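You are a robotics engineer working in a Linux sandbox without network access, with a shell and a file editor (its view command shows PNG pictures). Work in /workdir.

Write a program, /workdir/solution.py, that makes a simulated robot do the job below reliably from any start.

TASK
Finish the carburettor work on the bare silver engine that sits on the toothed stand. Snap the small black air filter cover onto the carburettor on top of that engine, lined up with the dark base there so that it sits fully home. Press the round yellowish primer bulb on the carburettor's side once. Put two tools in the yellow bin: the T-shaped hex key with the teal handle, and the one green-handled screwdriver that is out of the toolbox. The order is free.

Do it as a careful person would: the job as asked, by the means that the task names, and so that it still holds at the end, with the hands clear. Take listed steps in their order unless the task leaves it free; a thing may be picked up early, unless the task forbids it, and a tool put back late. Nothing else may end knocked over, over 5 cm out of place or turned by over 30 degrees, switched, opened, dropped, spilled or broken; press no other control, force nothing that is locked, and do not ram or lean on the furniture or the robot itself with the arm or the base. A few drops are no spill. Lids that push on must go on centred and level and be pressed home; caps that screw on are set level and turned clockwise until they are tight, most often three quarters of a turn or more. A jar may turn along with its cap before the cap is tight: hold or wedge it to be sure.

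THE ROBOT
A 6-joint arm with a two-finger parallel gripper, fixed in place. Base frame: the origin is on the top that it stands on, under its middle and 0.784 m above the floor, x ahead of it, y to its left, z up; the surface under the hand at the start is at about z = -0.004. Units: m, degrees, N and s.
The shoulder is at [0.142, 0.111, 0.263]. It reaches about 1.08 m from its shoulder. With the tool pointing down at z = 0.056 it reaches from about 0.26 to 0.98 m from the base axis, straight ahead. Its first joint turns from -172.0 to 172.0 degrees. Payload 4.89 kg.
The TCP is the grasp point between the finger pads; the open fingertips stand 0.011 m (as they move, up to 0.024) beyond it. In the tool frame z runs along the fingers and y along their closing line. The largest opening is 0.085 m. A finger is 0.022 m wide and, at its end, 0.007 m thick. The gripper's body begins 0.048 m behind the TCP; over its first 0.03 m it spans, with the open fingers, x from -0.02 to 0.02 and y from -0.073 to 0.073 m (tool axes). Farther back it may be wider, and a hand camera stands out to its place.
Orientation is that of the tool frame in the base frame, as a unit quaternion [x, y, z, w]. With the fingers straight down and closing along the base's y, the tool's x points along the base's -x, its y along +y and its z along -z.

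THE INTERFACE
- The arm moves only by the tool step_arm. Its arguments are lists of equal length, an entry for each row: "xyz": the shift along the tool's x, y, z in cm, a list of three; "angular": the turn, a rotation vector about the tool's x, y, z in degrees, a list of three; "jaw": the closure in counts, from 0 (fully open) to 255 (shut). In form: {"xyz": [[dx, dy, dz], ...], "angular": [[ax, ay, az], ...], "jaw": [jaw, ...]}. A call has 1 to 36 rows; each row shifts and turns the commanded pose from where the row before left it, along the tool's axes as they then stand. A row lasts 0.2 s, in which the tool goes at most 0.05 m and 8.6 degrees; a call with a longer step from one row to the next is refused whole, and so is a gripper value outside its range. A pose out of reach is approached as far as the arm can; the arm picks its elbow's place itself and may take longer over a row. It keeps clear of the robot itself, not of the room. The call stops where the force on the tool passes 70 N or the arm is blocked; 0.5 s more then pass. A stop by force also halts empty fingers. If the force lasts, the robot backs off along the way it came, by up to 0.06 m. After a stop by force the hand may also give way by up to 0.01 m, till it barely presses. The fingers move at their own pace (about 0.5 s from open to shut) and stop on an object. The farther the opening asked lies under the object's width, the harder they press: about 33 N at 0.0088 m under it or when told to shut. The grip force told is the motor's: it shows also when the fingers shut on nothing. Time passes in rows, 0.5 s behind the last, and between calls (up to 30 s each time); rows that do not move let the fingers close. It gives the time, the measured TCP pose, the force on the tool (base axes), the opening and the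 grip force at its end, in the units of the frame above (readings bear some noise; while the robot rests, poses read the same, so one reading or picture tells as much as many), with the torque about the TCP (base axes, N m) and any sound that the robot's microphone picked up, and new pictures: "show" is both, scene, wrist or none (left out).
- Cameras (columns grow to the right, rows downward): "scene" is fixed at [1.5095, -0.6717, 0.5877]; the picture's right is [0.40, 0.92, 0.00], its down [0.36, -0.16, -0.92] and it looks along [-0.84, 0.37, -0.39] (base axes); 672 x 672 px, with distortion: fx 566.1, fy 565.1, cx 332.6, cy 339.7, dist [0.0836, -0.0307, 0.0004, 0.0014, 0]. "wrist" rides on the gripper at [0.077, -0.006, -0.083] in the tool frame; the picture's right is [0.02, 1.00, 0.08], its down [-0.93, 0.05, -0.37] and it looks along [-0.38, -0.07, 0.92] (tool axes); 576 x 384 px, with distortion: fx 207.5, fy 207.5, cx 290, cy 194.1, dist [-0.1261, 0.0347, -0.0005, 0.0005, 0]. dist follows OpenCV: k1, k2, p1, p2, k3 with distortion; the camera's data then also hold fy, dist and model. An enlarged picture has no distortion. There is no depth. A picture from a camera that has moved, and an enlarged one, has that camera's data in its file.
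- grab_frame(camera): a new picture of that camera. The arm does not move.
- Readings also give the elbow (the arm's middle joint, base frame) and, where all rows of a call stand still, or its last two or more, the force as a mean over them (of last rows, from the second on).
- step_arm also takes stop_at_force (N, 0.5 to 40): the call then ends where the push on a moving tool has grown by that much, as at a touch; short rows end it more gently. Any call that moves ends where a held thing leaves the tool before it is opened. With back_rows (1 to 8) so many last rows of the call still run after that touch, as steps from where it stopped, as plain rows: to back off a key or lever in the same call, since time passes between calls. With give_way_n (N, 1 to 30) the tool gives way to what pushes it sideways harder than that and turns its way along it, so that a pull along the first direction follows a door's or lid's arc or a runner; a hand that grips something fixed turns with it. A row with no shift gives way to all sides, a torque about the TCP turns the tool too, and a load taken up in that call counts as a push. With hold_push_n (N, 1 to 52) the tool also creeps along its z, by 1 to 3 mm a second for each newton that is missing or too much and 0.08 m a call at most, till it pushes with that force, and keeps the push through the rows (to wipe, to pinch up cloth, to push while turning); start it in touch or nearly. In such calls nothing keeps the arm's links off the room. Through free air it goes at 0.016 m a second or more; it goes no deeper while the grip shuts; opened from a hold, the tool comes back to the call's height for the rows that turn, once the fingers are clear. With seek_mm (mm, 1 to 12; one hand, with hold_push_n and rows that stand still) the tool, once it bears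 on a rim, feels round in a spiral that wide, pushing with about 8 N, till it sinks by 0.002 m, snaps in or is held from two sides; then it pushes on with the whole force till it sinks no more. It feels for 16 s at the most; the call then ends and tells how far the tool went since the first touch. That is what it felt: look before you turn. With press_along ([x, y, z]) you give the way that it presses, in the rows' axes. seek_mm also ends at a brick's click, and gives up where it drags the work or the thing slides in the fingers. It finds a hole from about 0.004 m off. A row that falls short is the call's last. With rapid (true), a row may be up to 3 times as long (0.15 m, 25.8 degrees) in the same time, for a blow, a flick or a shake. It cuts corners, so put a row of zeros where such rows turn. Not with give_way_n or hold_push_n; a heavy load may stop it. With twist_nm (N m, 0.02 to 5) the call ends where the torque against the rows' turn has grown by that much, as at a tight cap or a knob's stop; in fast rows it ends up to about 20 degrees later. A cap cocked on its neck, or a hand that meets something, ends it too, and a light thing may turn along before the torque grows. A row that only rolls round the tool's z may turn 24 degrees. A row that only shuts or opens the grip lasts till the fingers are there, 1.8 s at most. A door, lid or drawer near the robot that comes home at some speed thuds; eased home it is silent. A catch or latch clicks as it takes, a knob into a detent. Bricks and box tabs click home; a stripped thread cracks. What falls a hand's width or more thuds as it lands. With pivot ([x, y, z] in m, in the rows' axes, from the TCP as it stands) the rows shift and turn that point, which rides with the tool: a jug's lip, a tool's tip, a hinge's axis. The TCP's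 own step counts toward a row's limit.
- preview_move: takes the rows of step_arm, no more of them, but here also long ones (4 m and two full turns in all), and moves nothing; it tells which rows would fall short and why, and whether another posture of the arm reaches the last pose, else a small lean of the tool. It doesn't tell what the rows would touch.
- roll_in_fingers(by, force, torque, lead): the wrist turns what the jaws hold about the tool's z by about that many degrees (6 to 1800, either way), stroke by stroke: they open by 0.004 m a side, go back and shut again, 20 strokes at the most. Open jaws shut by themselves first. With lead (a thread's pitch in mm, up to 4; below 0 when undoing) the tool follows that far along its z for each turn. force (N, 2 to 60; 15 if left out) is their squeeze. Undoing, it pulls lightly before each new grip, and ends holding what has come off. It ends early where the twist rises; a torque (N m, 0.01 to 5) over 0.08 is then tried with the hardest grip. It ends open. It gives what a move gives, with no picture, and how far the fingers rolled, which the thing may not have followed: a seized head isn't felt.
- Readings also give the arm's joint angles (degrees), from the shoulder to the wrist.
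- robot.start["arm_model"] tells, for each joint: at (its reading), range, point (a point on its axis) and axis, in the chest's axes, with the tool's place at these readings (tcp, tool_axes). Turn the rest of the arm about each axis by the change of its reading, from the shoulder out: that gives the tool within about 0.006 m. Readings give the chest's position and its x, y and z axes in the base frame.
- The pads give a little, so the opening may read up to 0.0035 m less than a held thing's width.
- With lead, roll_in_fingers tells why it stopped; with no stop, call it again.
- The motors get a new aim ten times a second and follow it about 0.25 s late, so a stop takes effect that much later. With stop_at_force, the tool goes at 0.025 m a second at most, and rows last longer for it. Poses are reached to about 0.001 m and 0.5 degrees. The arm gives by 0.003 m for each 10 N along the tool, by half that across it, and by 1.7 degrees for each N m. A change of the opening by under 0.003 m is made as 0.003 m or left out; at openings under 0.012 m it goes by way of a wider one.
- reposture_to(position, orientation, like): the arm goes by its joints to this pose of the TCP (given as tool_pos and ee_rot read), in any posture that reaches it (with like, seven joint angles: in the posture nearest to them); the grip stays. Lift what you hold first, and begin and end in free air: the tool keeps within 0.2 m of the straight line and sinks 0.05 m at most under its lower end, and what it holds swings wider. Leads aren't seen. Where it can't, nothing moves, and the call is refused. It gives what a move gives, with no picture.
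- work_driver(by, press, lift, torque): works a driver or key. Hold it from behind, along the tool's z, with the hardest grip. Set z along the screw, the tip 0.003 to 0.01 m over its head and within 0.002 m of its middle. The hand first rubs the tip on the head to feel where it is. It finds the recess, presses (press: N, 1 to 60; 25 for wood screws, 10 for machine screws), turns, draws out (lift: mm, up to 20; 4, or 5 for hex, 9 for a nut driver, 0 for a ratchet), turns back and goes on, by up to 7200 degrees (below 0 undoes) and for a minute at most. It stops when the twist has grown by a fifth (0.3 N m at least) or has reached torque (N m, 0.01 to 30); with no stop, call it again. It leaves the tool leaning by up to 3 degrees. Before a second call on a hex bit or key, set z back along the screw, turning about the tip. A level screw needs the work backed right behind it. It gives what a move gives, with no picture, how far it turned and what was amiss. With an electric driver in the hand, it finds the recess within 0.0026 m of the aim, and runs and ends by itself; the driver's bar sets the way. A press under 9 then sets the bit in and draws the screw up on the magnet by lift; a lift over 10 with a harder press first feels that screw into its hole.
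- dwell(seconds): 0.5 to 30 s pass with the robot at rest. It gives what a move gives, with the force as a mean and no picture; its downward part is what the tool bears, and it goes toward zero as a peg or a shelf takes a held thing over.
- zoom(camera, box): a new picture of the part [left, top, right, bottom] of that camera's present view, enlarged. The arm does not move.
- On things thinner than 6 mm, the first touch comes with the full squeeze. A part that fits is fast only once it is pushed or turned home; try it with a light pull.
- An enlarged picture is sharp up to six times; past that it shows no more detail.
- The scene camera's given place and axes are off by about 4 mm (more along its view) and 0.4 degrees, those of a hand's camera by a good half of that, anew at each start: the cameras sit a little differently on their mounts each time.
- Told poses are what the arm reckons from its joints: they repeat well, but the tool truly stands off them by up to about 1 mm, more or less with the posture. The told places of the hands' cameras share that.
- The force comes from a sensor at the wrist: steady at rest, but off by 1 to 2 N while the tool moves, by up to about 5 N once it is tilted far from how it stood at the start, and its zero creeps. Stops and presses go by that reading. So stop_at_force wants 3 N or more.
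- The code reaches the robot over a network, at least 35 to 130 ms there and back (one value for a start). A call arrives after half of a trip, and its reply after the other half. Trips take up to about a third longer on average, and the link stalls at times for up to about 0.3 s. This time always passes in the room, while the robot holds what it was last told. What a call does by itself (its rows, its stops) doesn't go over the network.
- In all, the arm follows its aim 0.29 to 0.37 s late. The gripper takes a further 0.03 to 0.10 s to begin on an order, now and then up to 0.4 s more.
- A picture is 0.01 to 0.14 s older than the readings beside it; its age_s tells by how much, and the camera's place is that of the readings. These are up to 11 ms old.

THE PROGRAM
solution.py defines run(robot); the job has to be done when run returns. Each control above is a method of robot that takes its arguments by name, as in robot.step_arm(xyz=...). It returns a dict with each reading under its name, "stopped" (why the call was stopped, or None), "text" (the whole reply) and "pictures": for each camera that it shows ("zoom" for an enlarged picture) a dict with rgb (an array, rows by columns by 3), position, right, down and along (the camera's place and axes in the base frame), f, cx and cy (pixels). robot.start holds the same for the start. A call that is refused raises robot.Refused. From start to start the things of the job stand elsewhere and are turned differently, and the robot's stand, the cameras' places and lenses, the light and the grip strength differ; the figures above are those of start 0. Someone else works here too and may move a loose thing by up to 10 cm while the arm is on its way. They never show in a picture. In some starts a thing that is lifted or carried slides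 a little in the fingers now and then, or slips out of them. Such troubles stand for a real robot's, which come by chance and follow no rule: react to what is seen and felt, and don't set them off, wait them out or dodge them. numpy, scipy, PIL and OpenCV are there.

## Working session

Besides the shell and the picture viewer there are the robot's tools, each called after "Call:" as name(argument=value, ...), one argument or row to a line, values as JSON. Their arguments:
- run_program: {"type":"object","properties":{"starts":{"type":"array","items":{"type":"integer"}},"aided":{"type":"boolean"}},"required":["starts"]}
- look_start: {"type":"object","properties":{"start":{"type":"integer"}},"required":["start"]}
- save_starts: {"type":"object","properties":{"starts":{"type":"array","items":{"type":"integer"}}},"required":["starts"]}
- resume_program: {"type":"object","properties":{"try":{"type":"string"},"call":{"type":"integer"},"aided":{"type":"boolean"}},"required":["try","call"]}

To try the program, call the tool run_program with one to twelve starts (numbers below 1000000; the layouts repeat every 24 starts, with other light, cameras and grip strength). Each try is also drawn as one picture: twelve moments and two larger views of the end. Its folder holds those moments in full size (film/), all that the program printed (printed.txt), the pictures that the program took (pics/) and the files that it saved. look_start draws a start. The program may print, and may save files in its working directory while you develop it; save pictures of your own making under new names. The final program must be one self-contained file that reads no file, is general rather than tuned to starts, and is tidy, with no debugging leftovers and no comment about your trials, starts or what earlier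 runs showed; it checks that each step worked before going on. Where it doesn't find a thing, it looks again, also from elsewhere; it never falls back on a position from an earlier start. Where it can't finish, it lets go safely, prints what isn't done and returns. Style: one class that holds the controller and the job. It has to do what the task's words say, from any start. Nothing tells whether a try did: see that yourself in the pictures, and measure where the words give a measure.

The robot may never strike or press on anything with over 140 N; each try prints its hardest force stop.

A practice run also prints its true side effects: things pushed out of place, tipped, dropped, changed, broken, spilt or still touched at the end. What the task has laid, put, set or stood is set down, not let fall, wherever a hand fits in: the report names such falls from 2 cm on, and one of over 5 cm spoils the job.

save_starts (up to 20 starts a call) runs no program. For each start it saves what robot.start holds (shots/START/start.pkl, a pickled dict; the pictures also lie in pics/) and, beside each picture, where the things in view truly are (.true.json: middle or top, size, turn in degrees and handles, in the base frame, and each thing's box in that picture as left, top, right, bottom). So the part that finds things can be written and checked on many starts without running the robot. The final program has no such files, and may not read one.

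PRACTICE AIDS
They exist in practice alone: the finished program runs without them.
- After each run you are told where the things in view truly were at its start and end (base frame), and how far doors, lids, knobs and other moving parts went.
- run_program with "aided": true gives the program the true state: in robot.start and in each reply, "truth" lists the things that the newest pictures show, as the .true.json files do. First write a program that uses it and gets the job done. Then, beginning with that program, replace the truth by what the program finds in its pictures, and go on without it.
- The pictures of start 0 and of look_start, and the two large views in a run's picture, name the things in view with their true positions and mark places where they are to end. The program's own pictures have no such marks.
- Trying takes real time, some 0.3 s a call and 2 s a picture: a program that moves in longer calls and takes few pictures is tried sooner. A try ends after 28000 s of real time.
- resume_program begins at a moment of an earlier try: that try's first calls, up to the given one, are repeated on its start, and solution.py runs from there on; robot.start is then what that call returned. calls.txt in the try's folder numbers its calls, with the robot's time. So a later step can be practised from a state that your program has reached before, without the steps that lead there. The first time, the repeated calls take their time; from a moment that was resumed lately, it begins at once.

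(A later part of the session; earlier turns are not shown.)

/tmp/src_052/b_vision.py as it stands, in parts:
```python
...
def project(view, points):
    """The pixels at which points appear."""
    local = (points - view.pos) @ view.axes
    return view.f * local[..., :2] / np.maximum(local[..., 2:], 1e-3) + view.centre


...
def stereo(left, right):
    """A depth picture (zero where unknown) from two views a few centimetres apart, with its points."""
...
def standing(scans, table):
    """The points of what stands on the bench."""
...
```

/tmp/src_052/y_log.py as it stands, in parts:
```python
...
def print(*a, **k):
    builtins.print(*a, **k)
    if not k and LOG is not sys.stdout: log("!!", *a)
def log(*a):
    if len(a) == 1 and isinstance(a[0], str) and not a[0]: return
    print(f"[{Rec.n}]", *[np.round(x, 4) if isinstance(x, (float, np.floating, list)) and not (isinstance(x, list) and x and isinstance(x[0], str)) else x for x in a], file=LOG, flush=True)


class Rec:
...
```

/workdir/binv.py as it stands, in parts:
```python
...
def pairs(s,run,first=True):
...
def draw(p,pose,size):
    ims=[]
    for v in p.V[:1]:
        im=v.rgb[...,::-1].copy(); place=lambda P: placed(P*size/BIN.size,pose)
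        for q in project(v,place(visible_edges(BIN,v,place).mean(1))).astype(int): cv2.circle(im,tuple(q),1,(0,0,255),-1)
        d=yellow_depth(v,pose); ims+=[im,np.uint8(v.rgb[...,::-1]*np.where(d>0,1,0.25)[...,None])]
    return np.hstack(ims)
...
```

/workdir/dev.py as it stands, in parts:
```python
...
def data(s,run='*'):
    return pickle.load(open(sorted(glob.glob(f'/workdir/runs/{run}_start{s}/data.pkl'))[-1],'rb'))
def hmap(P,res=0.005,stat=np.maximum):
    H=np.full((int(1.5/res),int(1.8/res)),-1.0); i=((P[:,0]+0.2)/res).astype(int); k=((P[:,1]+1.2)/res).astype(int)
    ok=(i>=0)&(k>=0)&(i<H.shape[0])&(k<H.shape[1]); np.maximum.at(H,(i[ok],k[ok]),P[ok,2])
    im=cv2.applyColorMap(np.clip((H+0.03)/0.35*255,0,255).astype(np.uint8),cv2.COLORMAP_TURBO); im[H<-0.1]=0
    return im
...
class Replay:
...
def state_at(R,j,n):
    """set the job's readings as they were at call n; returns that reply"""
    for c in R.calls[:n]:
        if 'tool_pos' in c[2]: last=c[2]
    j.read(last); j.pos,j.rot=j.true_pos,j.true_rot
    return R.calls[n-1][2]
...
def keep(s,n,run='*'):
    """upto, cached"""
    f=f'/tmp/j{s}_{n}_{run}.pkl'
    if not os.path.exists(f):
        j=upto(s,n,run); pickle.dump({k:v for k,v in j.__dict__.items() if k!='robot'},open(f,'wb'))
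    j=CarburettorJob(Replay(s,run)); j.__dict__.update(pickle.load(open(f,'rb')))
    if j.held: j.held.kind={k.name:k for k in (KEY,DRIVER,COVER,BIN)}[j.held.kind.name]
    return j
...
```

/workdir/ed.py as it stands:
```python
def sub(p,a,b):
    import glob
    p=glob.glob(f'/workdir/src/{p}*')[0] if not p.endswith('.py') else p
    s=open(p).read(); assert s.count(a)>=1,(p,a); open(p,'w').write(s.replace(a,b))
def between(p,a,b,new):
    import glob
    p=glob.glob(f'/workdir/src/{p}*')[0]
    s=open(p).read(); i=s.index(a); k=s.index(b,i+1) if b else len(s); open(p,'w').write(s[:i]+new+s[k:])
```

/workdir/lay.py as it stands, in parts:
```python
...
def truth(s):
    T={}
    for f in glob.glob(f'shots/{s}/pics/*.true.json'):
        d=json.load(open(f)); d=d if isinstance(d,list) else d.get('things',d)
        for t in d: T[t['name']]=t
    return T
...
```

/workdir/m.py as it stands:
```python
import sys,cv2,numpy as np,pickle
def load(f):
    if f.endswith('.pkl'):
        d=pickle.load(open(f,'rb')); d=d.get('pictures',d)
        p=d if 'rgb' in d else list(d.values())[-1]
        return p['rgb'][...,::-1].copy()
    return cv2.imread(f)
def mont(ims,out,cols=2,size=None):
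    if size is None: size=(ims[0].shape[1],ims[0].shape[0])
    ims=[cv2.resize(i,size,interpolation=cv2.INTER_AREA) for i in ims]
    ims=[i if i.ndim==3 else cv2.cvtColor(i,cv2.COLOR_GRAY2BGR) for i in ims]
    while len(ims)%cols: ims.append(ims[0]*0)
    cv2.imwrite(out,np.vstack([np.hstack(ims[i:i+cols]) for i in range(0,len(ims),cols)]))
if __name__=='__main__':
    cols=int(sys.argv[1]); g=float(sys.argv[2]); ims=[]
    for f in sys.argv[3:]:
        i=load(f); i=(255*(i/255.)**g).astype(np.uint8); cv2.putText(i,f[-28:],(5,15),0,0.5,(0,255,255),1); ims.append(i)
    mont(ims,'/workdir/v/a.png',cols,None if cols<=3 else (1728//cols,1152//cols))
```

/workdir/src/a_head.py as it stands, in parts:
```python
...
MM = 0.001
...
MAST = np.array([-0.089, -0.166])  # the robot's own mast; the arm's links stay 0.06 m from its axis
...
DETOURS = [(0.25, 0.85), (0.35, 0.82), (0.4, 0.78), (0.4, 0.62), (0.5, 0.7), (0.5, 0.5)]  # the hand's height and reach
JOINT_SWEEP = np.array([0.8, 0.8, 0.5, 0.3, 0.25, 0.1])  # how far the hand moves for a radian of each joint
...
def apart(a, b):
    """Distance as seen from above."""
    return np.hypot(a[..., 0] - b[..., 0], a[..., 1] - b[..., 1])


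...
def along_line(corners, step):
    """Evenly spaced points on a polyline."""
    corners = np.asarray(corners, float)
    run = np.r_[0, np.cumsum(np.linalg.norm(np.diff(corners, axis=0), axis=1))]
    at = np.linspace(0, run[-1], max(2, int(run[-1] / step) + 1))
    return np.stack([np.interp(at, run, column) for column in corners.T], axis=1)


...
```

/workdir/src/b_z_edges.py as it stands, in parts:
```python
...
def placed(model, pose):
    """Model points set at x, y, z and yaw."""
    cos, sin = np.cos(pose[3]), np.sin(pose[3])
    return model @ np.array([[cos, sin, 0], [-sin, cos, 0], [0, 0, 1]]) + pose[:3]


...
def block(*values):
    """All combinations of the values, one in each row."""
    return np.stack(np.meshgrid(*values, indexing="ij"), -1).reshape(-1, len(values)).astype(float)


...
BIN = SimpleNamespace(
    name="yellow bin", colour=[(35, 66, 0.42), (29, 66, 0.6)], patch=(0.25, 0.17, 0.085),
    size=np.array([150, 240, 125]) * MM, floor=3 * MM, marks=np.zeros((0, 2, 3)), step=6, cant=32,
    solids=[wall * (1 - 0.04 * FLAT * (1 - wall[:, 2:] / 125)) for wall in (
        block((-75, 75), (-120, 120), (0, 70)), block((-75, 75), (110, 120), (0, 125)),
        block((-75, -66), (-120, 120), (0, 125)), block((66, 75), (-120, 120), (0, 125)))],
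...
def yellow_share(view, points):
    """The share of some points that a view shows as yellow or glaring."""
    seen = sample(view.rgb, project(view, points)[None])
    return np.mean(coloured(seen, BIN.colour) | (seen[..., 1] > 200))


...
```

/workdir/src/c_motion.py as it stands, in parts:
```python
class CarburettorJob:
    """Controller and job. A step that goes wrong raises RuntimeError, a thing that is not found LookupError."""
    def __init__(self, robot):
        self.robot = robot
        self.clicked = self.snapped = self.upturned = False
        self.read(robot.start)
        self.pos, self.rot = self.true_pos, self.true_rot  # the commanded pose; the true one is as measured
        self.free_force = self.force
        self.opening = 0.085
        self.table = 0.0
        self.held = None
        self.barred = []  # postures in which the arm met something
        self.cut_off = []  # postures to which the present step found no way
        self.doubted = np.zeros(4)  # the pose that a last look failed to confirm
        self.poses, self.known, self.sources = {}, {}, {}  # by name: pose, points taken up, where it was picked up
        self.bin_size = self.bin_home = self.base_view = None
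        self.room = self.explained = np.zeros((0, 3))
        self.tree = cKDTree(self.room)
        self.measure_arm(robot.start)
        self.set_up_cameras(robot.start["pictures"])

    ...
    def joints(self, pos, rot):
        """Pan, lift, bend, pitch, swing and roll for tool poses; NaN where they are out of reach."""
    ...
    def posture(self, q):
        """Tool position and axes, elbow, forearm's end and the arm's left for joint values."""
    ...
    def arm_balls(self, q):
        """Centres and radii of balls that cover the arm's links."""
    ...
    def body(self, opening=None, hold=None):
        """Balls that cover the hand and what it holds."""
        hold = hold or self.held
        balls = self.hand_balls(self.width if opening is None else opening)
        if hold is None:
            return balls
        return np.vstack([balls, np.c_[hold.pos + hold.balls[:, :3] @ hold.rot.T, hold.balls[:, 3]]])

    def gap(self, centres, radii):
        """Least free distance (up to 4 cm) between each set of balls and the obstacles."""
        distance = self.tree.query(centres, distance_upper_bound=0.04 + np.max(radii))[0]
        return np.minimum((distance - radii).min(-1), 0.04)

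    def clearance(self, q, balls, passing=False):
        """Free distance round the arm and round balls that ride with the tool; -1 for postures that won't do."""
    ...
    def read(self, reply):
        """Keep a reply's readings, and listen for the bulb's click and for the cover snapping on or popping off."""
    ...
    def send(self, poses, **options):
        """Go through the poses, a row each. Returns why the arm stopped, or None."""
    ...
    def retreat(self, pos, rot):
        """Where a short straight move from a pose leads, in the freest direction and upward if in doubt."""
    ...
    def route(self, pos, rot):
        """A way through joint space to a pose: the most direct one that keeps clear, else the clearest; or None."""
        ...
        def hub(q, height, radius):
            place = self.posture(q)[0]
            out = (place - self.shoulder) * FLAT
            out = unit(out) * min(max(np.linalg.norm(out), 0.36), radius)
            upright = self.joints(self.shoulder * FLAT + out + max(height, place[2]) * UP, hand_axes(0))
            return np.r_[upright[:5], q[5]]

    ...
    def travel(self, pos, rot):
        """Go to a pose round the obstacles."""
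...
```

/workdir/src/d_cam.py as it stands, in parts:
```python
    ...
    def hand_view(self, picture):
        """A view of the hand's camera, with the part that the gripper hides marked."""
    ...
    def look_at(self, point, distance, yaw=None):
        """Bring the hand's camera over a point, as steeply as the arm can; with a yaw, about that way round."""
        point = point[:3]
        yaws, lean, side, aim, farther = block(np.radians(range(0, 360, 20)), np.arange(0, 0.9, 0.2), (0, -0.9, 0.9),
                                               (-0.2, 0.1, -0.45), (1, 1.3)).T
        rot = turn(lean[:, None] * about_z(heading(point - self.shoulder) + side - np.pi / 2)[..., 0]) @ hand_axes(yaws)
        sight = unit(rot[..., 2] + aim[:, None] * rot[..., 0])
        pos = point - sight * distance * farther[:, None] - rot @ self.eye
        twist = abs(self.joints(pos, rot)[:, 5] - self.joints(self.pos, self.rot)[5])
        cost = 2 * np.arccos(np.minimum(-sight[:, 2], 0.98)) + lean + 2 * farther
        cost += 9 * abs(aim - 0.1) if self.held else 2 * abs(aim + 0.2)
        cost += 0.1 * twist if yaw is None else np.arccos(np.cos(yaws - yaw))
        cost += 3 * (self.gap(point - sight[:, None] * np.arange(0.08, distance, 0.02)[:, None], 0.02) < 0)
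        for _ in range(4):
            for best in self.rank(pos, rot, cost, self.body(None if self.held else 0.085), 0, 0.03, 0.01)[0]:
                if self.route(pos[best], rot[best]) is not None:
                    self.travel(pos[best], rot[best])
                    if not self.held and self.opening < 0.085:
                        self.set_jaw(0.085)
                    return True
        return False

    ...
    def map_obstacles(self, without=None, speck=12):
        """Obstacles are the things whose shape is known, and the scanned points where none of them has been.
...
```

```bash
cd /workdir && grep -h "no route" runs/053_start{186,210,234,306}/log.txt | cut -c1-170; cat > rt.py <<'EOF'
exec(open('dev.py').read())
def why(j,goal):
    cl=j.clearance
    def c(q,b,passing=False):
        o=cl(q,b,passing)
        if q.ndim==2 and len(q)>20:
            arm,r=j.arm_balls(q); m=(apart(arm,MAST)-r).min(-1)-0.06
            pos,rot=j.posture(q)[:2]; hand=pos[:,None]+b[:,:3]@rot.swapaxes(1,2)
            i=o.argmin(); al=np.vstack([hand[i],arm[i]]); d,k=j.tree.query(al); w=(d-np.r_[b[:,3],r]).argmin()
            print(len(q),o[0].round(3),o[-1].round(3),o.min().round(3),i,'mast',m.min().round(3),'hand',j.gap(hand,b[:,3]).min().round(3),'arm',j.gap(arm,r+0.009).min().round(3),pos[i].round(2),j.tree.data[k[w]].round(3))
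        return o
    j.clearance=c; o=j.route(*j.posture(np.radians(goal))[:2]); del j.clearance; return o
EOF
python - <<'EOF'
exec(open('rt.py').read())
j=keep(305,71,'053'); print(j.pos,j.shoulder)
why(j,[ -37.9629,93.9058,148.1086,12.6824,-20.5459,-122.6684])
im=cv2.resize(hmap(j.tree.data),None,fx=3,fy=3,interpolation=0)
R=Replay(305,'053'); ims=[R.calls[n-1][2]['pictures']['wrist']['rgb'][...,::-1] for n in (57,59)]
cv2.imwrite('v/a.png',np.hstack([im[100:868,:600],np.vstack(ims)]))
EOF
```

```text
[51] no route [-84.3485  30.7075  21.0078   8.5983   8.4024  45.9789] [-120.6191  140.0198  132.6796    9.1946    6.8686   79.9339] -0.0369
[51] no route [-84.3485  30.7075  21.0078   8.5983   8.4024  45.9789] [-121.265   137.1414  131.7643    9.1172    6.9714 -160.7085] -0.0417
[151] no route [-99.9773  94.0179 136.7488 -13.9995  -9.0004  57.8928] [-119.1955  139.4376  132.5942    9.2573    6.7835   81.3544] -0.0331
[50] no route [-84.4077  30.9095  21.3824   8.6588   8.3401  46.3944] [-122.7987  139.8531  132.8557    8.9696    7.1609   77.7637] -0.0412
[50] no route [-84.4077  30.9095  21.3824   8.6588   8.3401  46.3944] [-124.623   140.317   132.9296    8.7386    7.4417 -164.0536] -0.0436
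[165] no route [ -91.6868   89.995   149.4135   14.767   -20.9101 -106.0642] [-121.7761  137.2175  132.4615    9.0954    6.9998 -161.2186] -0.0373
[52] no route [-84.3408  30.9661  21.436    8.652    8.3471  46.3476] [-124.9731  137.8938  132.1709    9.1846    6.8821   95.5804] -0.0475
[52] no route [-84.3408  30.9661  21.436    8.652    8.3471  46.3476] [-130.3887  140.5381  132.7908    8.4987    7.7151 -149.8146] -0.0294
[144] no route [-95.5845  90.1631 139.9314 -10.3518 -29.4868 -52.8215] [-123.5628  138.2564  132.4012    8.7776    7.3956 -162.9944] -0.0474
[144] no route [-95.5845  90.1631 139.9314 -10.3518 -29.4868 -52.8215] [-118.4548  136.428   131.9554    9.3966    6.5883   82.0873] -0.0409
[51] no route [-84.3656  30.532   20.6422   8.5752   8.426   45.8213] [-124.4149  142.9318  133.2204    8.844     7.3159   76.1516] -0.0399
[51] no route [-84.3656  30.532   20.6422   8.5752   8.426   45.8213] [-125.5637  140.4756  132.5389    8.6965    7.491  -164.9933] -0.0449
[150] no route [-97.9622  94.2653 136.3043 -14.352   -8.4193  60.2201] [-118.8568  139.2181  132.7699    9.2719    6.7634   81.6922] -0.0297
[ 0.7761 -0.6833  0.098 ] [ 0.0602 -0.0001  0.263 ]
133 0.029 0.04 -0.027 53 mast 0.11 hand 0.033 arm -0.027 [ 0.69 -0.52  0.19] [ 0.484 -0.486  0.4  ]
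138 0.029 0.04 -0.042 13 mast 0.11 hand 0.032 arm -0.042 [ 0.74 -0.65  0.16] [ 0.478 -0.493  0.391]
161 0.029 0.04 -0.049 28 mast 0.107 hand 0.026 arm -0.049 [ 0.73 -0.63  0.19] [ 0.491 -0.505  0.408]
164 0.029 0.04 -0.042 13 mast 0.107 hand 0.027 arm -0.042 [ 0.74 -0.65  0.16] [ 0.478 -0.493  0.391]
142 0.029 0.04 -0.047 11 mast 0.11 hand 0.033 arm -0.047 [ 0.75 -0.66  0.18] [ 0.485 -0.505  0.394]
169 0.029 0.04 -0.049 18 mast 0.107 hand 0.04 arm -0.049 [ 0.75 -0.65  0.18] [ 0.48  -0.485  0.398]
173 0.029 0.04 -0.047 11 mast 0.107 hand 0.04 arm -0.047 [ 0.75 -0.66  0.18] [ 0.485 -0.505  0.394]
143 0.029 0.04 -0.045 11 mast 0.11 hand 0.034 arm -0.045 [ 0.75 -0.67  0.18] [ 0.485 -0.505  0.394]
171 0.029 0.04 -0.05 17 mast 0.107 hand 0.039 arm -0.05 [ 0.75 -0.65  0.18] [ 0.48  -0.485  0.398]
174 0.029 0.04 -0.045 11 mast 0.106 hand 0.033 arm -0.045 [ 0.75 -0.67  0.18] [ 0.485 -0.505  0.394]
144 0.029 0.04 -0.047 15 mast 0.11 hand 0.016 arm -0.047 [ 0.74 -0.67  0.17] [ 0.478 -0.493  0.391]
171 0.029 0.04 -0.05 17 mast 0.107 hand 0.039 arm -0.05 [ 0.75 -0.65  0.18] [ 0.48  -0.485  0.398]
172 0.029 0.04 -0.047 15 mast 0.104 hand 0.016 arm -0.047 [ 0.74 -0.67  0.17] [ 0.478 -0.493  0.391]
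147 0.029 0.04 -0.046 11 mast 0.11 hand 0.035 arm -0.046 [ 0.75 -0.67  0.18] [ 0.485 -0.505  0.394]
172 0.029 0.04 -0.047 15 mast 0.107 hand 0.037 arm -0.047 [ 0.75 -0.66  0.19] [ 0.484 -0.486  0.4  ]
175 0.029 0.04 -0.046 11 mast 0.106 hand 0.04 arm -0.046 [ 0.75 -0.67  0.18] [ 0.485 -0.505  0.394]
157 0.029 0.04 -0.045 14 mast 0.1 hand 0.004 arm -0.045 [ 0.74 -0.67  0.18] [ 0.478 -0.493  0.391]
172 0.029 0.04 -0.047 15 mast 0.107 hand 0.037 arm -0.047 [ 0.75 -0.66  0.19] [ 0.484 -0.486  0.4  ]
175 0.029 0.04 -0.045 14 mast 0.1 hand 0.004 arm -0.045 [ 0.74 -0.67  0.18] [ 0.478 -0.493  0.391]
179 0.029 0.04 -0.046 43 mast 0.11 hand 0.04 arm -0.046 [ 0.68 -0.67  0.24] [ 0.471 -0.585  0.417]
183 0.029 0.04 -0.053 36 mast 0.11 hand 0.017 arm -0.053 [ 0.6  -0.69  0.23] [ 0.426 -0.65   0.465]
191 0.029 0.04 -0.064 46 mast 0.106 hand 0.011 arm -0.064 [ 0.65 -0.67  0.25] [ 0.445 -0.607  0.453]
193 0.029 0.04 -0.053 36 mast 0.104 hand -0.007 arm -0.053 [ 0.6  -0.69  0.23] [ 0.426 -0.65   0.465]
185 0.029 0.04 -0.047 32 mast 0.11 hand 0.028 arm -0.047 [ 0.62 -0.71  0.26] [ 0.426 -0.649  0.474]
191 0.029 0.04 -0.059 43 mast 0.106 hand 0.014 arm -0.059 [ 0.65 -0.68  0.26] [ 0.452 -0.612  0.454]
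195 0.029 0.04 -0.047 32 mast 0.104 hand 0.004 arm -0.047 [ 0.62 -0.71  0.26] [ 0.426 -0.649  0.474]
185 0.029 0.04 -0.05 32 mast 0.109 hand 0.001 arm -0.05 [ 0.62 -0.72  0.26] [ 0.426 -0.649  0.474]
192 0.029 0.04 -0.061 42 mast 0.106 hand 0.021 arm -0.061 [ 0.65 -0.69  0.27] [ 0.452 -0.62   0.464]
195 0.029 0.04 -0.05 32 mast 0.103 hand -0.002 arm -0.05 [ 0.62 -0.72  0.26] [ 0.426 -0.649  0.474]
187 0.029 0.04 -0.06 41 mast 0.096 hand -0.005 arm -0.06 [ 0.61 -0.72  0.25] [ 0.442 -0.624  0.457]
192 0.029 0.04 -0.061 42 mast 0.106 hand 0.021 arm -0.061 [ 0.65 -0.69  0.27] [ 0.452 -0.62   0.464]
195 0.029 0.04 -0.06 41 mast 0.095 hand -0.005 arm -0.06 [ 0.61 -0.72  0.25] [ 0.442 -0.624  0.457]
188 0.029 0.04 -0.049 32 mast 0.107 hand 0.0 arm -0.049 [ 0.63 -0.73  0.27] [ 0.426 -0.649  0.474]
194 0.029 0.04 -0.058 37 mast 0.106 hand 0.022 arm -0.058 [ 0.66 -0.7   0.27] [ 0.453 -0.625  0.466]
197 0.029 0.04 -0.049 32 mast 0.101 hand 0.02 arm -0.049 [ 0.62 -0.73  0.27] [ 0.426 -0.649  0.474]
194 0.029 0.04 -0.051 36 mast 0.09 hand -0.005 arm -0.051 [ 0.62 -0.74  0.26] [ 0.426 -0.65   0.465]
194 0.029 0.04 -0.058 37 mast 0.106 hand 0.022 arm -0.058 [ 0.66 -0.7   0.27] [ 0.453 -0.625  0.466]
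201 0.029 0.04 -0.051 37 mast 0.09 hand -0.005 arm -0.051 [ 0.61 -0.74  0.27] [ 0.426 -0.65   0.465]
[0] no route [ -49.4845   12.5195   23.5307   22.7051   -7.9914 -161.6202] [ -37.9629   93.9058  148.1086   12.6824  -20.5459 -122.6684] -0.0297
```

View /workdir/v/a.png

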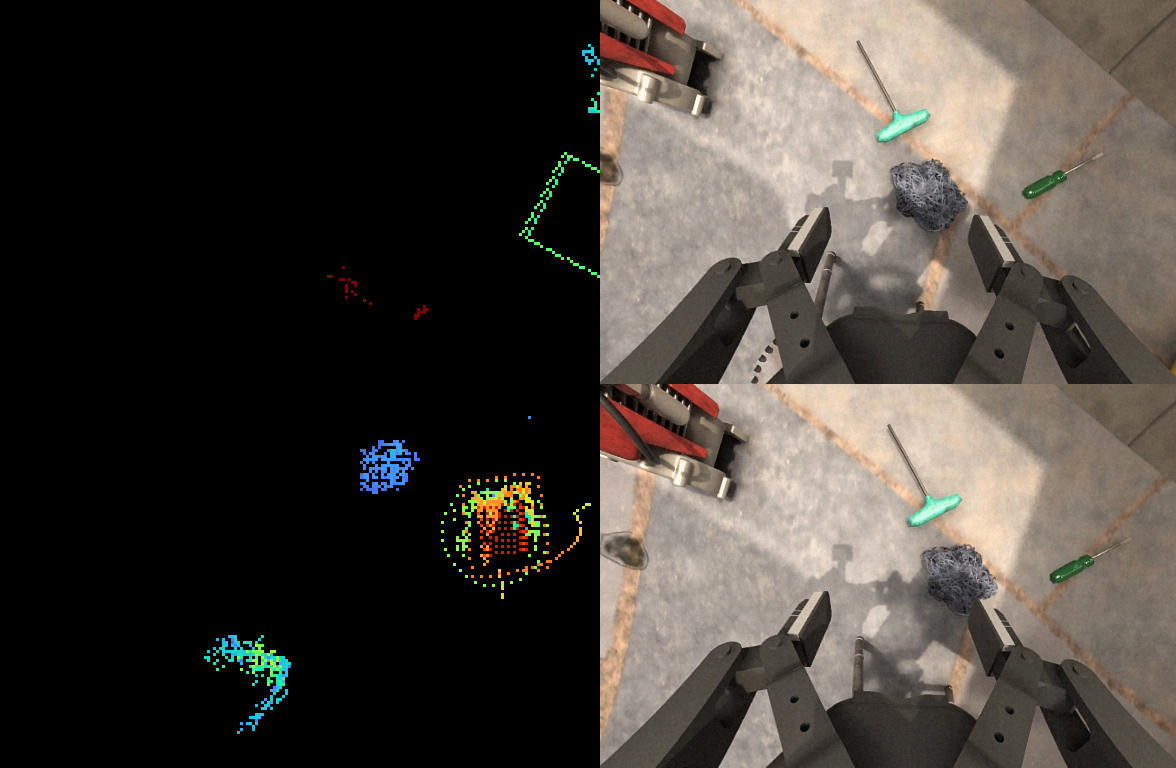

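```bash
cd /workdir && cat > ph.py <<'EOF'
exec(open('dev.py').read())
import re,sys
from scipy.sparse.csgraph import connected_components
def scans(s,run):
    R=Replay(s,run); j=CarburettorJob(R); t=open(glob.glob(f'runs/{run}_start{s}/log.txt')[0]).read()
    j.table=float(re.search(r'table (\S+) (\S+)',t)[2]); out=[]
    C=R.calls
    for i in range(len(C)-2):
        if C[i][0]==C[i+2][0]=='grab_frame' and C[i+1][0]=='step_arm' and len(C[i+1][1]['xyz'])==3 and 'wrist' in C[i][2]['pictures'] and 'wrist' in C[i+2][2]['pictures']:
            V=[j.hand_view(state_at(R,j,k+1)['pictures']['wrist']) for k in (i,i+2)]
            side=1 if (V[1].pos-V[0].pos)@V[0].axes[:,0]>0 else -1
            sc=stereo(*V[::side]); sc.n=i+1; sc.V=V[::side]; out.append(sc)
    return j,out
if __name__=='__main__':
    F=sorted(glob.glob('runs/04[6-9]_start*/rec.pkl')+glob.glob('runs/05*_start*/rec.pkl'))[::-1][:70]
    os.makedirs('/tmp/ph',exist_ok=True)
    for f in F[int(sys.argv[1])::2]:
        run,s=re.search(r'(\d+)_start(\d+)',f).groups()
        try: j,S=scans(int(s),run)
        except Exception as e: print(f,e); continue
        for sc in S: del sc.V
        pickle.dump((j.table,j.shoulder,S[:16]),open(f'/tmp/ph/{run}_{s}.pkl','wb'))
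EOF
df -h /tmp | tail -1; (OMP_NUM_THREADS=1 python ph.py 0 & OMP_NUM_THREADS=1 python ph.py 1; wait); ls /tmp/ph | wc -l
python - <<'EOF'
__name__='x'
exec(open('ph.py').read())
j,S=scans(305,'053'); ims=[]
for sc in S[:9]:
    P=sc.points[(sc.points[:,2]>0.36)&(apart(sc.points,np.array([0.46,-0.57]))<0.13)]
    print(sc.n,len(P),sc.pos)
    if len(P)>3:
        for v in sc.V:
            im=v.rgb[...,::-1].copy()
            for q in project(v,P).astype(int): cv2.circle(im,tuple(q),2,(0,0,255),-1)
            ims.append(im)
mont(ims,'v/a.png',2)
EOF
```

```text
/dev/vda        252G   16G   66G  20% /
runs/046_start119/rec.pkl 'wrist'
48
2 0 [ 0.3987 -0.161   0.5663]
6 0 [ 0.6509 -0.2784  0.5535]
10 0 [0.711  0.0546 0.5532]
14 0 [0.434  0.0297 0.5657]
18 0 [ 0.2722 -0.3086  0.5654]
22 101 [ 0.433  -0.5363  0.553 ]
26 0 [ 0.8081 -0.347   0.5179]
53 0 [ 0.3563 -0.1186  0.4584]
57 0 [ 0.8119 -0.5984  0.2926]
```

View /workdir/v/a.png

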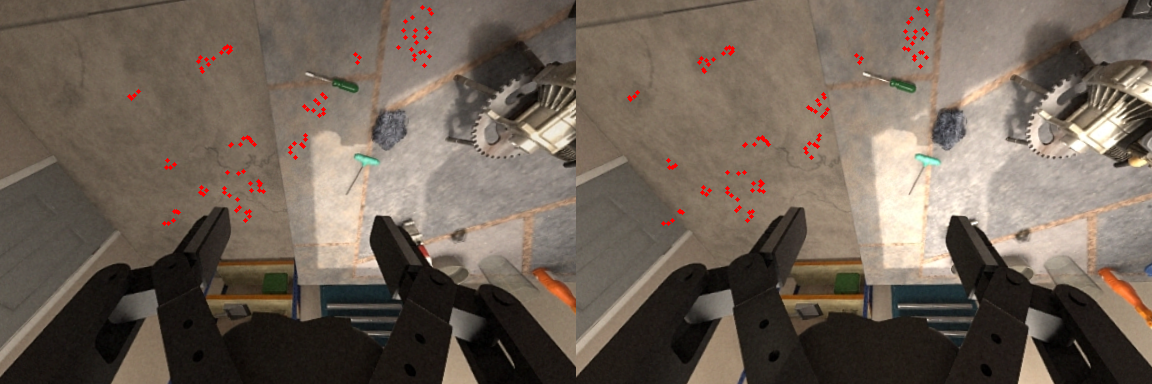

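```bash
cd /workdir && timeout 550 python - <<'EOF'
__name__='x'
exec(open('ph.py').read())
rows=[]
for f in sorted(glob.glob('/tmp/ph/*.pkl')):
    table,sh,S=pickle.load(open(f,'rb')); run,s=re.search(r'(\d+)_(\d+)',f).groups()
    carb=np.array(tr(Replay(int(s),run).start,'carburettor')['centre'])
    room=standing(S[:9],table)
    room = room[(apart(room, sh) > 0.27) | (room[:, 2] < table + 0.14)]
    room = room[cKDTree(room).query(room, [12], distance_upper_bound=0.04)[0][:, 0] < 0.04]
    T=cKDTree(room); n,l=connected_components(T.sparse_distance_matrix(T,0.03))
    for k in range(n):
        P=room[l==k]; c=P.mean(0)
        if P[:,2].min()>table+0.1 and apart(c,sh)<1.15:
            sup=sum(cKDTree(sc.points).query(P)[0].min()<0.02 for sc in S[:9])
            rows.append(np.r_[int(s),int(s)%24,len(P),sup,c[:2],P[:,2].min()-table,P[:,2].max()-table,apart(c,sh),apart(c,carb)])
rows=np.array(rows); print(len(rows)); np.set_printoptions(precision=2,threshold=100000); print(rows[np.argsort(rows[:,6])])
EOF
```

```text
56
[[ 110.     14.      1.      1.      0.53   -0.15    0.1     0.1     0.5     0.09]
 [ 125.      5.      1.      1.      0.7     0.26    0.1     0.1     0.69    0.47]
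 [ 186.     18.      2.      1.      0.71   -0.52    0.11    0.11    0.83    0.46]
 [ 131.     11.   1576.      4.      0.51   -0.19    0.11    0.3     0.49    0.01]
 [ 128.      8.   1845.      6.      0.63   -0.13    0.11    0.3     0.58    0.02]
 [ 107.     11.   1768.      5.      0.52   -0.2     0.11    0.3     0.5     0.01]
 [ 209.     17.     78.      2.      0.37    0.86    0.11    0.3     0.92    1.32]
 [ 112.     16.   1421.      4.      0.42   -0.18    0.11    0.31    0.41    0.01]
 [ 120.      0.   1347.      5.      0.44   -0.26    0.11    0.3     0.46    0.01]
 [ 112.     16.     31.      1.      0.34    0.35    0.11    0.16    0.45    0.55]
 [ 124.      4.      1.      3.      0.81   -0.5     0.12    0.12    0.9     0.48]
 [ 186.     18.     22.      1.      0.94    0.36    0.12    0.18    0.95    1.31]
 [ 107.     11.     19.      1.      0.34    0.35    0.13    0.17    0.45    0.58]
 [ 305.     17.      2.      1.      0.05   -0.07    0.14    0.14    0.07    0.85]
 [ 143.     23.     29.      3.      0.14   -0.9     0.14    0.18    0.91    0.14]
 [ 143.     23.     21.      2.      0.13   -0.9     0.14    0.17    0.91    0.14]
 [ 103.      7.     58.      1.      0.35    0.37    0.14    0.18    0.47    0.6 ]
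 [ 215.     23.     20.      2.      0.13   -0.9     0.15    0.18    0.9     0.13]
 [ 120.      0.      1.      1.      0.     -1.01    0.15    0.15    1.02    0.88]
 [ 263.     23.     15.      2.      0.14   -0.9     0.15    0.17    0.9     0.14]
 [ 215.     23.     21.      2.      0.13   -0.9     0.15    0.18    0.9     0.13]
 [ 167.     23.     23.      2.      0.13   -0.9     0.15    0.18    0.9     0.14]
 [ 105.      9.     55.      5.      0.46   -0.3     0.15    0.2     0.5     0.13]
 [ 167.     23.     21.      2.      0.14   -0.9     0.15    0.17    0.9     0.14]
 [ 103.      7.     71.      5.      0.4    -0.32    0.15    0.21    0.47    0.13]
 [ 131.     11.     64.      5.      0.46   -0.31    0.15    0.22    0.5     0.13]
 [ 210.     18.     33.      1.      0.92    0.34    0.16    0.2     0.92    1.28]
 [ 117.     21.     58.      4.      0.4    -0.37    0.16    0.21    0.51    0.13]
 [ 126.      6.     83.      3.      0.36   -0.37    0.16    0.21    0.48    0.13]
 [ 110.     14.     66.      5.      0.43   -0.34    0.16    0.2     0.5     0.13]
 [ 191.     23.     10.      2.      0.14   -0.9     0.16    0.18    0.9     0.14]
 [ 120.      0.     68.      4.      0.37   -0.36    0.16    0.21    0.47    0.13]
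 [ 127.      7.     52.      5.      0.4    -0.32    0.16    0.21    0.47    0.13]
 [ 112.     16.     48.      4.      0.36   -0.3     0.16    0.21    0.42    0.13]
 [ 239.     23.     14.      2.      0.13   -0.9     0.16    0.18    0.9     0.13]
 [ 185.     17.     16.      2.      0.95   -0.36    0.18    0.21    0.96    0.1 ]
 [ 109.     13.     18.      2.      0.93    0.43    0.19    0.22    0.97    0.09]
 [ 108.     12.     17.      1.      0.25   -0.25    0.19    0.21    0.31    0.6 ]
 [ 263.     23.     34.      1.     -0.19   -0.35    0.19    0.23    0.43    0.52]
 [ 108.     12.     20.      1.      0.93   -0.24    0.19    0.23    0.9     0.08]
 [ 104.      8.      1.      1.      0.66    0.36    0.2     0.2     0.7     0.47]
 [ 186.     18.     18.      1.      0.89    0.33    0.2     0.24    0.9     1.26]
 [ 128.      8.      1.      1.      0.66    0.36    0.2     0.2     0.7     0.47]
 [ 122.      2.     23.      1.      0.33    0.45    0.21    0.25    0.52    0.61]
 [ 185.     17.     77.      1.      0.36    0.85    0.22    0.33    0.9     1.31]
 [ 105.      9.     20.      1.      0.39    0.31    0.22    0.25    0.45    0.51]
 [ 239.     23.     22.      1.     -0.18   -0.34    0.23    0.24    0.42    0.51]
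 [ 113.     17.     47.      1.      0.36    0.84    0.24    0.31    0.89    1.3 ]
 [ 209.     17.     13.      1.      0.61    0.95    0.34    0.35    1.1     1.33]
 [ 305.     17.     12.      1.      0.49   -0.5     0.39    0.42    0.65    0.39]
 [ 305.     17.      5.      1.      0.45   -0.6     0.42    0.42    0.72    0.47]
 [ 215.     23.     16.      1.      0.81   -0.18    0.45    0.46    0.77    0.92]
 [ 305.     17.     17.      1.      0.44   -0.62    0.45    0.48    0.73    0.49]
 [ 305.     17.      4.      1.      0.44   -0.63    0.46    0.47    0.73    0.49]
 [ 114.     18.      8.      1.      0.84    0.08    0.47    0.49    0.79    1.02]
 [ 116.     20.     23.      1.      0.69    0.47    0.47    0.48    0.79    0.72]]
```

```bash
cd /workdir && grep -c "trail" src/c_motion.py; cp -r src /tmp/src_053; grep -n "def route" -A58 src/c_motion.py; grep -n "def map_obstacles" -A12 src/d_cam.py; grep -n "def standing" -A8 src/b_vision.py; grep -n "speck" src/*.py
```

```text
0
239:    def route(self, pos, rot):
240-        """A way through joint space to a pose: the most direct one that keeps clear, else the clearest; or None."""
241-        start, goal = self.joints(self.pos, self.rot), self.joints(pos, rot)
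242-        if not self.in_range(goal):
243-            return None
244-
245-        def hub(q, height, radius):
246-            place = self.posture(q)[0]
247-            out = (place - self.shoulder) * FLAT
248-            out = unit(out) * min(max(np.linalg.norm(out), 0.36), radius)
249-            upright = self.joints(self.shoulder * FLAT + out + max(height, place[2]) * UP, hand_axes(0))
250-            return np.r_[upright[:5], q[5]]
251-
252-        ways = []
253-        retreats = [self.joints(self.retreat(*end), end[1]) for end in ((self.pos, self.rot), (pos, rot))]
254-        for first, last in ((start, goal), np.clip(retreats, -2.96, 2.96)):  # within the range of the roll
255-            ways.append([start, first, last, goal])
256-            for height, radius in DETOURS:
257-                a, b = hub(first, height, radius), hub(last, height, radius)
258-                ways += [[start, first, *via, last, goal] for via in ([a], [b], [a, b])]
259-        best = (-np.inf, None, 0)
260-        for way in (way for way in ways if np.isfinite(way).all()):
261-            q = along_line(np.array(way) * JOINT_SWEEP, 0.012) / JOINT_SWEEP
262-            free = self.clearance(q, self.body(), passing=True)
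263-            steps = np.arange(len(q))
264-            wanted = np.minimum.reduce([free[0] + 0.002 * steps, free[-1] + 0.002 * steps[::-1], 0.035 + 0 * steps])
265-            merit = (free - wanted).min()
266-            if merit > best[0]:
267-                best = (merit, q, (free - np.minimum(wanted, 0.003)).min())
268-            if merit > -0.002:
269-                break
270-        if best[2] > -0.004:
271-            return best[1]
272-        log("no route", np.degrees(start), np.degrees(goal), best[2])
273-        self.cut_off.append(goal)
274-        return None
275-
276-    def travel(self, pos, rot):
277-        """Go to a pose round the obstacles."""
278-        q = self.route(pos, rot)
279-        if q is None:
280-            raise RuntimeError("no clear way for the arm")
281-        places, axes = self.posture(q)[:2]
282-        turns = Rotation.from_matrix(axes[:-1].swapaxes(1, 2) @ axes[1:]).magnitude()
283-        cost = np.r_[0, np.cumsum(np.maximum(np.linalg.norm(np.diff(places, axis=0), axis=1) / 0.045, turns / 0.135))]
284-        count = int(np.ceil(cost[-1])) + 2
285-        speed = np.minimum(np.minimum(np.arange(1, count + 1), np.arange(count, 0, -1)), 3)
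286-        at = np.cumsum(speed) / speed.sum() * cost[-1]
287-        poses = list(zip(*self.posture(np.stack([np.interp(at, cost, joint) for joint in q.T], -1))[:2]))
288-        stop = self.send(poses + 2 * poses[-1:])
289-        if stop:
290-            self.barred.append(q[-1])
291-            raise RuntimeError(f"stopped on the way: {stop}")
292-        self.free_force = self.force
293-
121:    def map_obstacles(self, without=None, speck=12):
122-        """Obstacles are the things whose shape is known, and the scanned points where none of them has been.
123-
124-        Clusters of fewer points than speck are taken for wrong matches; what is over the robot's stand is the robot.
125-        """
126-        room = self.room[(apart(self.room, self.shoulder) > 0.27) | (self.room[:, 2] < self.table + 0.14)]
127-        room = room[cKDTree(self.explained).query(room, distance_upper_bound=0.018)[0] > 0.018]
128-        room = room[cKDTree(room).query(room, [speck], distance_upper_bound=0.04)[0][:, 0] < 0.04]
129-        moved = without or self.held and self.held.kind
130-        skipped = [moved and moved.name] + (self.in_bin() if moved is BIN else [])
131-        self.tree = cKDTree(np.vstack([room, *(self.known[name] for name in self.known if name not in skipped)]))
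132-
133-    def in_bin(self):
99:def standing(scans, table):
100-    """The points of what stands on the bench."""
101-    everything, noise = np.vstack([scan.points for scan in scans]), np.hstack([scan.noise for scan in scans])
102-    points = agreed(thinned(everything[(everything[:, 2] > table + noise) & (noise < 0.15)], 0.007), scans)
103-    near = cKDTree(everything[:, :2]).query(points[:, :2], 16)[1]
104-    raised = np.average(everything[near, 2] > table + 0.01, weights=noise[near] ** -2, axis=1)
105-    return points[(raised > 0.7) | (points[:, 2] > table + 0.05)]
106-
107-
src/b_vision.py:63:                                    speckleWindowSize=80, speckleRange=1, mode=cv2.STEREO_SGBM_MODE_HH)
src/d_cam.py:121:    def map_obstacles(self, without=None, speck=12):
src/d_cam.py:124:        Clusters of fewer points than speck are taken for wrong matches; what is over the robot's stand is the robot.
src/d_cam.py:128:        room = room[cKDTree(room).query(room, [speck], distance_upper_bound=0.04)[0][:, 0] < 0.04]
src/e_handle.py:176:        for speck in (12, 25, 50):
src/e_handle.py:177:            self.map_obstacles(kind, speck)
src/e_handle.py:179:                log("shift", kind.name, speck, [(round(p[0], 2), p[2] - self.hand_for(p[1], self.poses[kind.name])[0]) for p in sorted(plans, key=lambda p: p[0])[:1]][0])
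```

```bash
cd /workdir && python - <<'EOF'
from ed import *
between('c_m','''        ways = []
        retreats''','''    def travel(''','''        ways = []
        retreats = [self.joints(self.retreat(*end), end[1]) for end in ((self.pos, self.rot), (pos, rot))]
        first, last = np.clip(retreats, -2.96, 2.96)  # within the range of the roll
        for head, tail in (([start], [goal]), ([start, first], [last, goal]), ([start, *self.trail], [last, goal])):
            ways.append(head + tail)
            for height, radius in DETOURS:
                a, b = hub(head[-1], height, radius), hub(tail[0], height, radius)
                ways += [head + via + tail for via in ([a], [b], [a, b])]
        best, least = None, -np.inf
        for way in (way for way in ways if np.isfinite(way).all()):
            q = along_line(np.array(way) * JOINT_SWEEP, 0.012) / JOINT_SWEEP
            free = self.clearance(q, self.body(), passing=True)
            steps = np.arange(len(q))
            wanted = np.minimum.reduce([free[0] + 0.002 * steps, free[-1] + 0.002 * steps[::-1], 0.035 + 0 * steps])
            merit = (free - wanted).min()
            if merit > -0.002:
                return q
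            if merit > least and (free - np.minimum(wanted, 0.003)).min() > -0.004:
                best, least = q, merit
        log("cramped route" if best is not None else "no route", np.degrees(start), np.degrees(goal), least)
        if best is None:
            self.cut_off.append(goal)
            self.map_obstacles()
        return best

''')
sub('c_m','''            raise RuntimeError(f"stopped on the way: {stop}")
        self.free_force = self.force
''','''            raise RuntimeError(f"stopped on the way: {stop}")
        self.free_force, self.trail = self.force, q[:len(q) // 3:-1]
''')
sub('c_m','''        stop = self.send(poses + 2 * poses[-1:])
        if stop:
''','''        self.trail = []
        if stop := self.send(poses + 2 * poses[-1:]):
''')
sub('c_m','''        self.doubted =''','''        self.trail = []  # postures that lead back along the way that the arm came
        self.doubted =''')
sub('d_c','''        Clusters of fewer points than speck are taken for wrong matches; what is over the robot's stand is the robot.
        """
''','''        What is over the robot's stand is the robot. Clusters of fewer points than speck are taken for wrong matches,
        and somewhat larger ones too once they fence the arm in.
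        """
        speck = max(speck, 40) if len(self.cut_off) > 3 else speck
''')
sub('d_c','''        for _ in range(4):
            for best in self.rank''','''        for _ in range(6):
            for best in self.rank''')
sub('b_v','''    return points[(raised > 0.7) | (points[:, 2] > table + 0.05)]
''','''    afloat = (points[:, 2] > table + 0.35) & (cKDTree(points).query_ball_point(points, 0.05, return_length=True) < 60)
    return points[((raised > 0.7) | (points[:, 2] > table + 0.05)) & ~afloat]
''')
EOF
timeout 560 python - <<'EOF' 2>&1 | cut -c1-190
exec(open('dev.py').read())
for s,n in ((305,72),(263,54),(186,80)):
    R=Replay(s,'053',stop=n); j=CarburettorJob(R); t=j.travel
    def tv(p,r):
        print('   travel',Rec.n,p); t(p,r)
    j.travel=lambda p,r:tv(p,r) if Rec.n>45 else t(p,r)
    try: j.run()
    except End: pass
    print('---')
EOF
```

```text
[29] base [ 0.8484 -0.3531  0.2847  4.8443] 1.1993
[31] base [ 0.8465 -0.3571  0.2844  4.8467] 1.4309
[33] base [ 0.8499 -0.3556  0.2852  4.844 ] 1.3854
[35] base [ 0.8475 -0.3533  0.2845  4.8453] 1.5377
[35] mount [-0.545  -1.1492 -1.3743  2.8444 -0.1185  1.5361] res 0.7111
[43] table -0.0028 -0.0019
[48] bulb True 7.3699 0.0078 -0.2793
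   travel 50 [ 0.3462 -0.1941  0.374 ]
[55] bin [ 0.3443 -0.1926 -0.0019  2.6598] [0.1613 0.2365 0.1212] 1.4528
[55] plan hex key 0.0 (np.float64(0.0), array([-0.028 ,  0.    ,  0.0255]), array([ 0., -0., -1.]))
   travel 55 [ 0.7247 -0.634   0.2014]
DIVERGED at 56 step_arm step_arm
---
[21] base [ 0.1183 -0.7727  0.2842  1.6376] 1.3397
[23] base [ 0.1137 -0.7735  0.2842  1.6343] 1.3697
[25] base [ 0.1182 -0.7728  0.2842  1.6367] 1.4273
[27] base [ 0.1168 -0.7685  0.2843  1.6367] 1.4169
[27] mount [-1.998  -1.471  -1.747  -0.7767 -0.7746 -0.9895] res 0.999
[35] table -0.0029 -0.0014
[40] bulb True 9.3981 0.0084 0.0
[47] bin [ 0.6476 -0.8331 -0.0014  1.5499] [0.1375 0.2376 0.1354] 1.4596
[47] plan hex key 1.5 None
[47] cramped route [-67.951   44.0719  46.4115  22.41     4.9287 153.0259] [-108.4667  130.6599  155.3897    9.2655    6.7723  152.0827] -0.0349
   travel 47 [ 0.1454 -0.2569  0.2003]
[47] cramped route [-67.951   44.0719  46.4115  22.41     4.9287 153.0259] [-108.4667  130.6599  155.3897    9.2655    6.7723  152.0827] -0.0349
[52] hex key [ 0.1856 -0.2608 -0.0014  1.134 ] 1.1702
[52] cramped route [-120.553   132.1343  155.0728    7.6506    8.5566  140.0202] [-72.1388  69.7619 102.2736   0.      -0.     147.8612] -0.0348
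   travel 52 [ 0.3644 -0.5087  0.2091]
[52] cramped route [-120.553   132.1343  155.0728    7.6506    8.5566  140.0202] [-72.1388  69.7619 102.2736   0.      -0.     147.8612] -0.0348
DIVERGED at 53 step_arm step_arm
---
[29] base [ 0.3486 -0.8052  0.28    4.0204] 1.2243
[31] base [ 0.348  -0.8041  0.2797  4.0196] 1.4662
[33] base [ 0.3501 -0.8059  0.2802  4.0185] 1.3999
[35] base [ 0.351  -0.8026  0.2796  4.0194] 1.5011
[35] mount [ 0.0875 -0.7208 -2.0779  0.5608 -0.0982 -0.1036] res 0.6926
[44] table -0.0068 -0.0075
   travel 46 [ 0.3161 -0.8655  0.3242]
[49] bulb True 7.0367 0.0068 -0.2094
[51] no route [-84.3485  30.7075  21.0078   8.5983   8.4024  45.9789] [-120.6191  140.0198  132.6796    9.1946    6.8686   79.9339] -inf
[51] no route [-84.3485  30.7075  21.0078   8.5983   8.4024  45.9789] [-121.265   137.1414  131.7643    9.1172    6.9714 -160.7085] -inf
[51] cramped route [-84.3485  30.7075  21.0078   8.5983   8.4024  45.9789] [-91.7218 124.9147 128.3723   8.3713  -7.8532 167.7026] -0.0084
   travel 51 [ 0.1527 -0.2847  0.3651]
[51] cramped route [-84.3485  30.7075  21.0078   8.5983   8.4024  45.9789] [-91.7218 124.9147 128.3723   8.3713  -7.8532 167.7026] -0.0084
[56] bin [ 0.1043 -0.3284 -0.0075  1.4421] [0.1493 0.2385 0.1216] 0.8793
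[56] plan hex key 0.2003 (np.float64(0.12566370614359174), array([-0.0297,  0.    ,  0.0265]), array([ 0.1045, -0.    , -0.9945]))
[56] cramped route [-91.7218 124.9147 128.3723   8.3713  -7.8532 167.7026] [-99.2389  28.8814  44.1544  22.6757   3.4172 161.4465] -0.0085
   travel 56 [ 0.0565 -0.9474  0.1805]
[56] cramped route [-91.7218 124.9147 128.3723   8.3713  -7.8532 167.7026] [-99.2389  28.8814  44.1544  22.6757   3.4172 161.4465] -0.0085
DIVERGED at 58 step_arm step_arm
---
```

```bash
cd /workdir && for f in runs/0{49,50,53}_start*/log.txt; do echo -n "${f:5:12} "; grep "\] bin \[" $f | awk '{printf "%.2f ",$NF}'; echo; done; timeout 550 python - <<'EOF'
__name__='x'
exec(open('binq.py').read())
out=[]
for f in sorted(glob.glob('runs/049_*/log.txt')+glob.glob('runs/05[03]_*/log.txt')):
    run,s=re.search(r'(\d+)_start(\d+)',f).groups()
    for p in pairs(int(s),run,first=False):
        if p.merit<1.1 and apart(np.array(p.truth['centre']),p.pose)<0.05:
            print(s,p.n,p.merit,yellow_share(p.V[0],placed(block(range(-65, 66, 10), range(-105, 106, 10), (12, 62))*MM*p.size/BIN.size,p.pose)),p.truth['size'],p.size)
            out.append((p.merit,draw(p,p.pose,p.size)))
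cv2.imwrite('v/a.png',np.vstack([o[1] for o in sorted(out,key=lambda o:o[0])[:3]]))
EOF
```

```text
049_start109 1.36 1.42 1.44 
049_start110 1.34 1.43 1.46 
049_start111 1.42 1.43 1.45 
049_start112 1.44 1.46 1.46 
049_start113 1.46 1.43 1.45 
049_start115 1.40 1.44 1.26 
049_start116 1.42 1.42 1.46 
049_start117 1.42 1.42 1.38 1.43 1.47 1.47 1.41 
049_start162 0.67 0.54 0.50 0.91 0.50 0.51 0.46 0.49 0.51 1.42 0.70 0.49 0.91 0.53 0.75 0.46 0.69 1.27 1.40 
049_start215 1.34 1.35 1.35 1.44 1.43 1.44 1.35 
050_start120 1.43 1.43 1.43 
050_start121 1.32 1.33 1.46 
050_start122 1.31 1.43 1.32 1.41 1.41 1.41 1.35 
050_start123 1.28 1.38 1.41 
050_start124 1.45 1.47 1.47 
050_start125 1.45 1.44 1.45 
050_start126 1.32 1.45 1.44 
050_start127 1.27 1.30 1.29 
050_start128 1.41 1.42 1.42 
050_start129 1.45 1.35 1.43 
050_start130 1.42 1.29 1.40 
050_start131 1.42 1.44 1.37 1.47 1.44 1.43 1.33 
053_start185 1.46 1.44 1.43 
053_start186 0.88 1.33 1.38 
053_start209 0.47 1.44 1.38 1.43 
053_start210 1.37 0.82 1.08 1.41 
053_start234 1.42 1.42 1.40 
053_start263 1.46 1.34 1.40 1.38 1.41 1.43 1.43 1.42 
053_start305 1.45 1.43 
053_start306 0.87 1.41 1.38 
162 81 0.9143 0.0 [0.149, 0.241, 0.115] [0.1492 0.2393 0.125 ]Traceback (most recent call last):
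  File "<stdin>", line 6, in <module>
  File "<string>", line 13, in pairs
KeyError: 'wrist'
```

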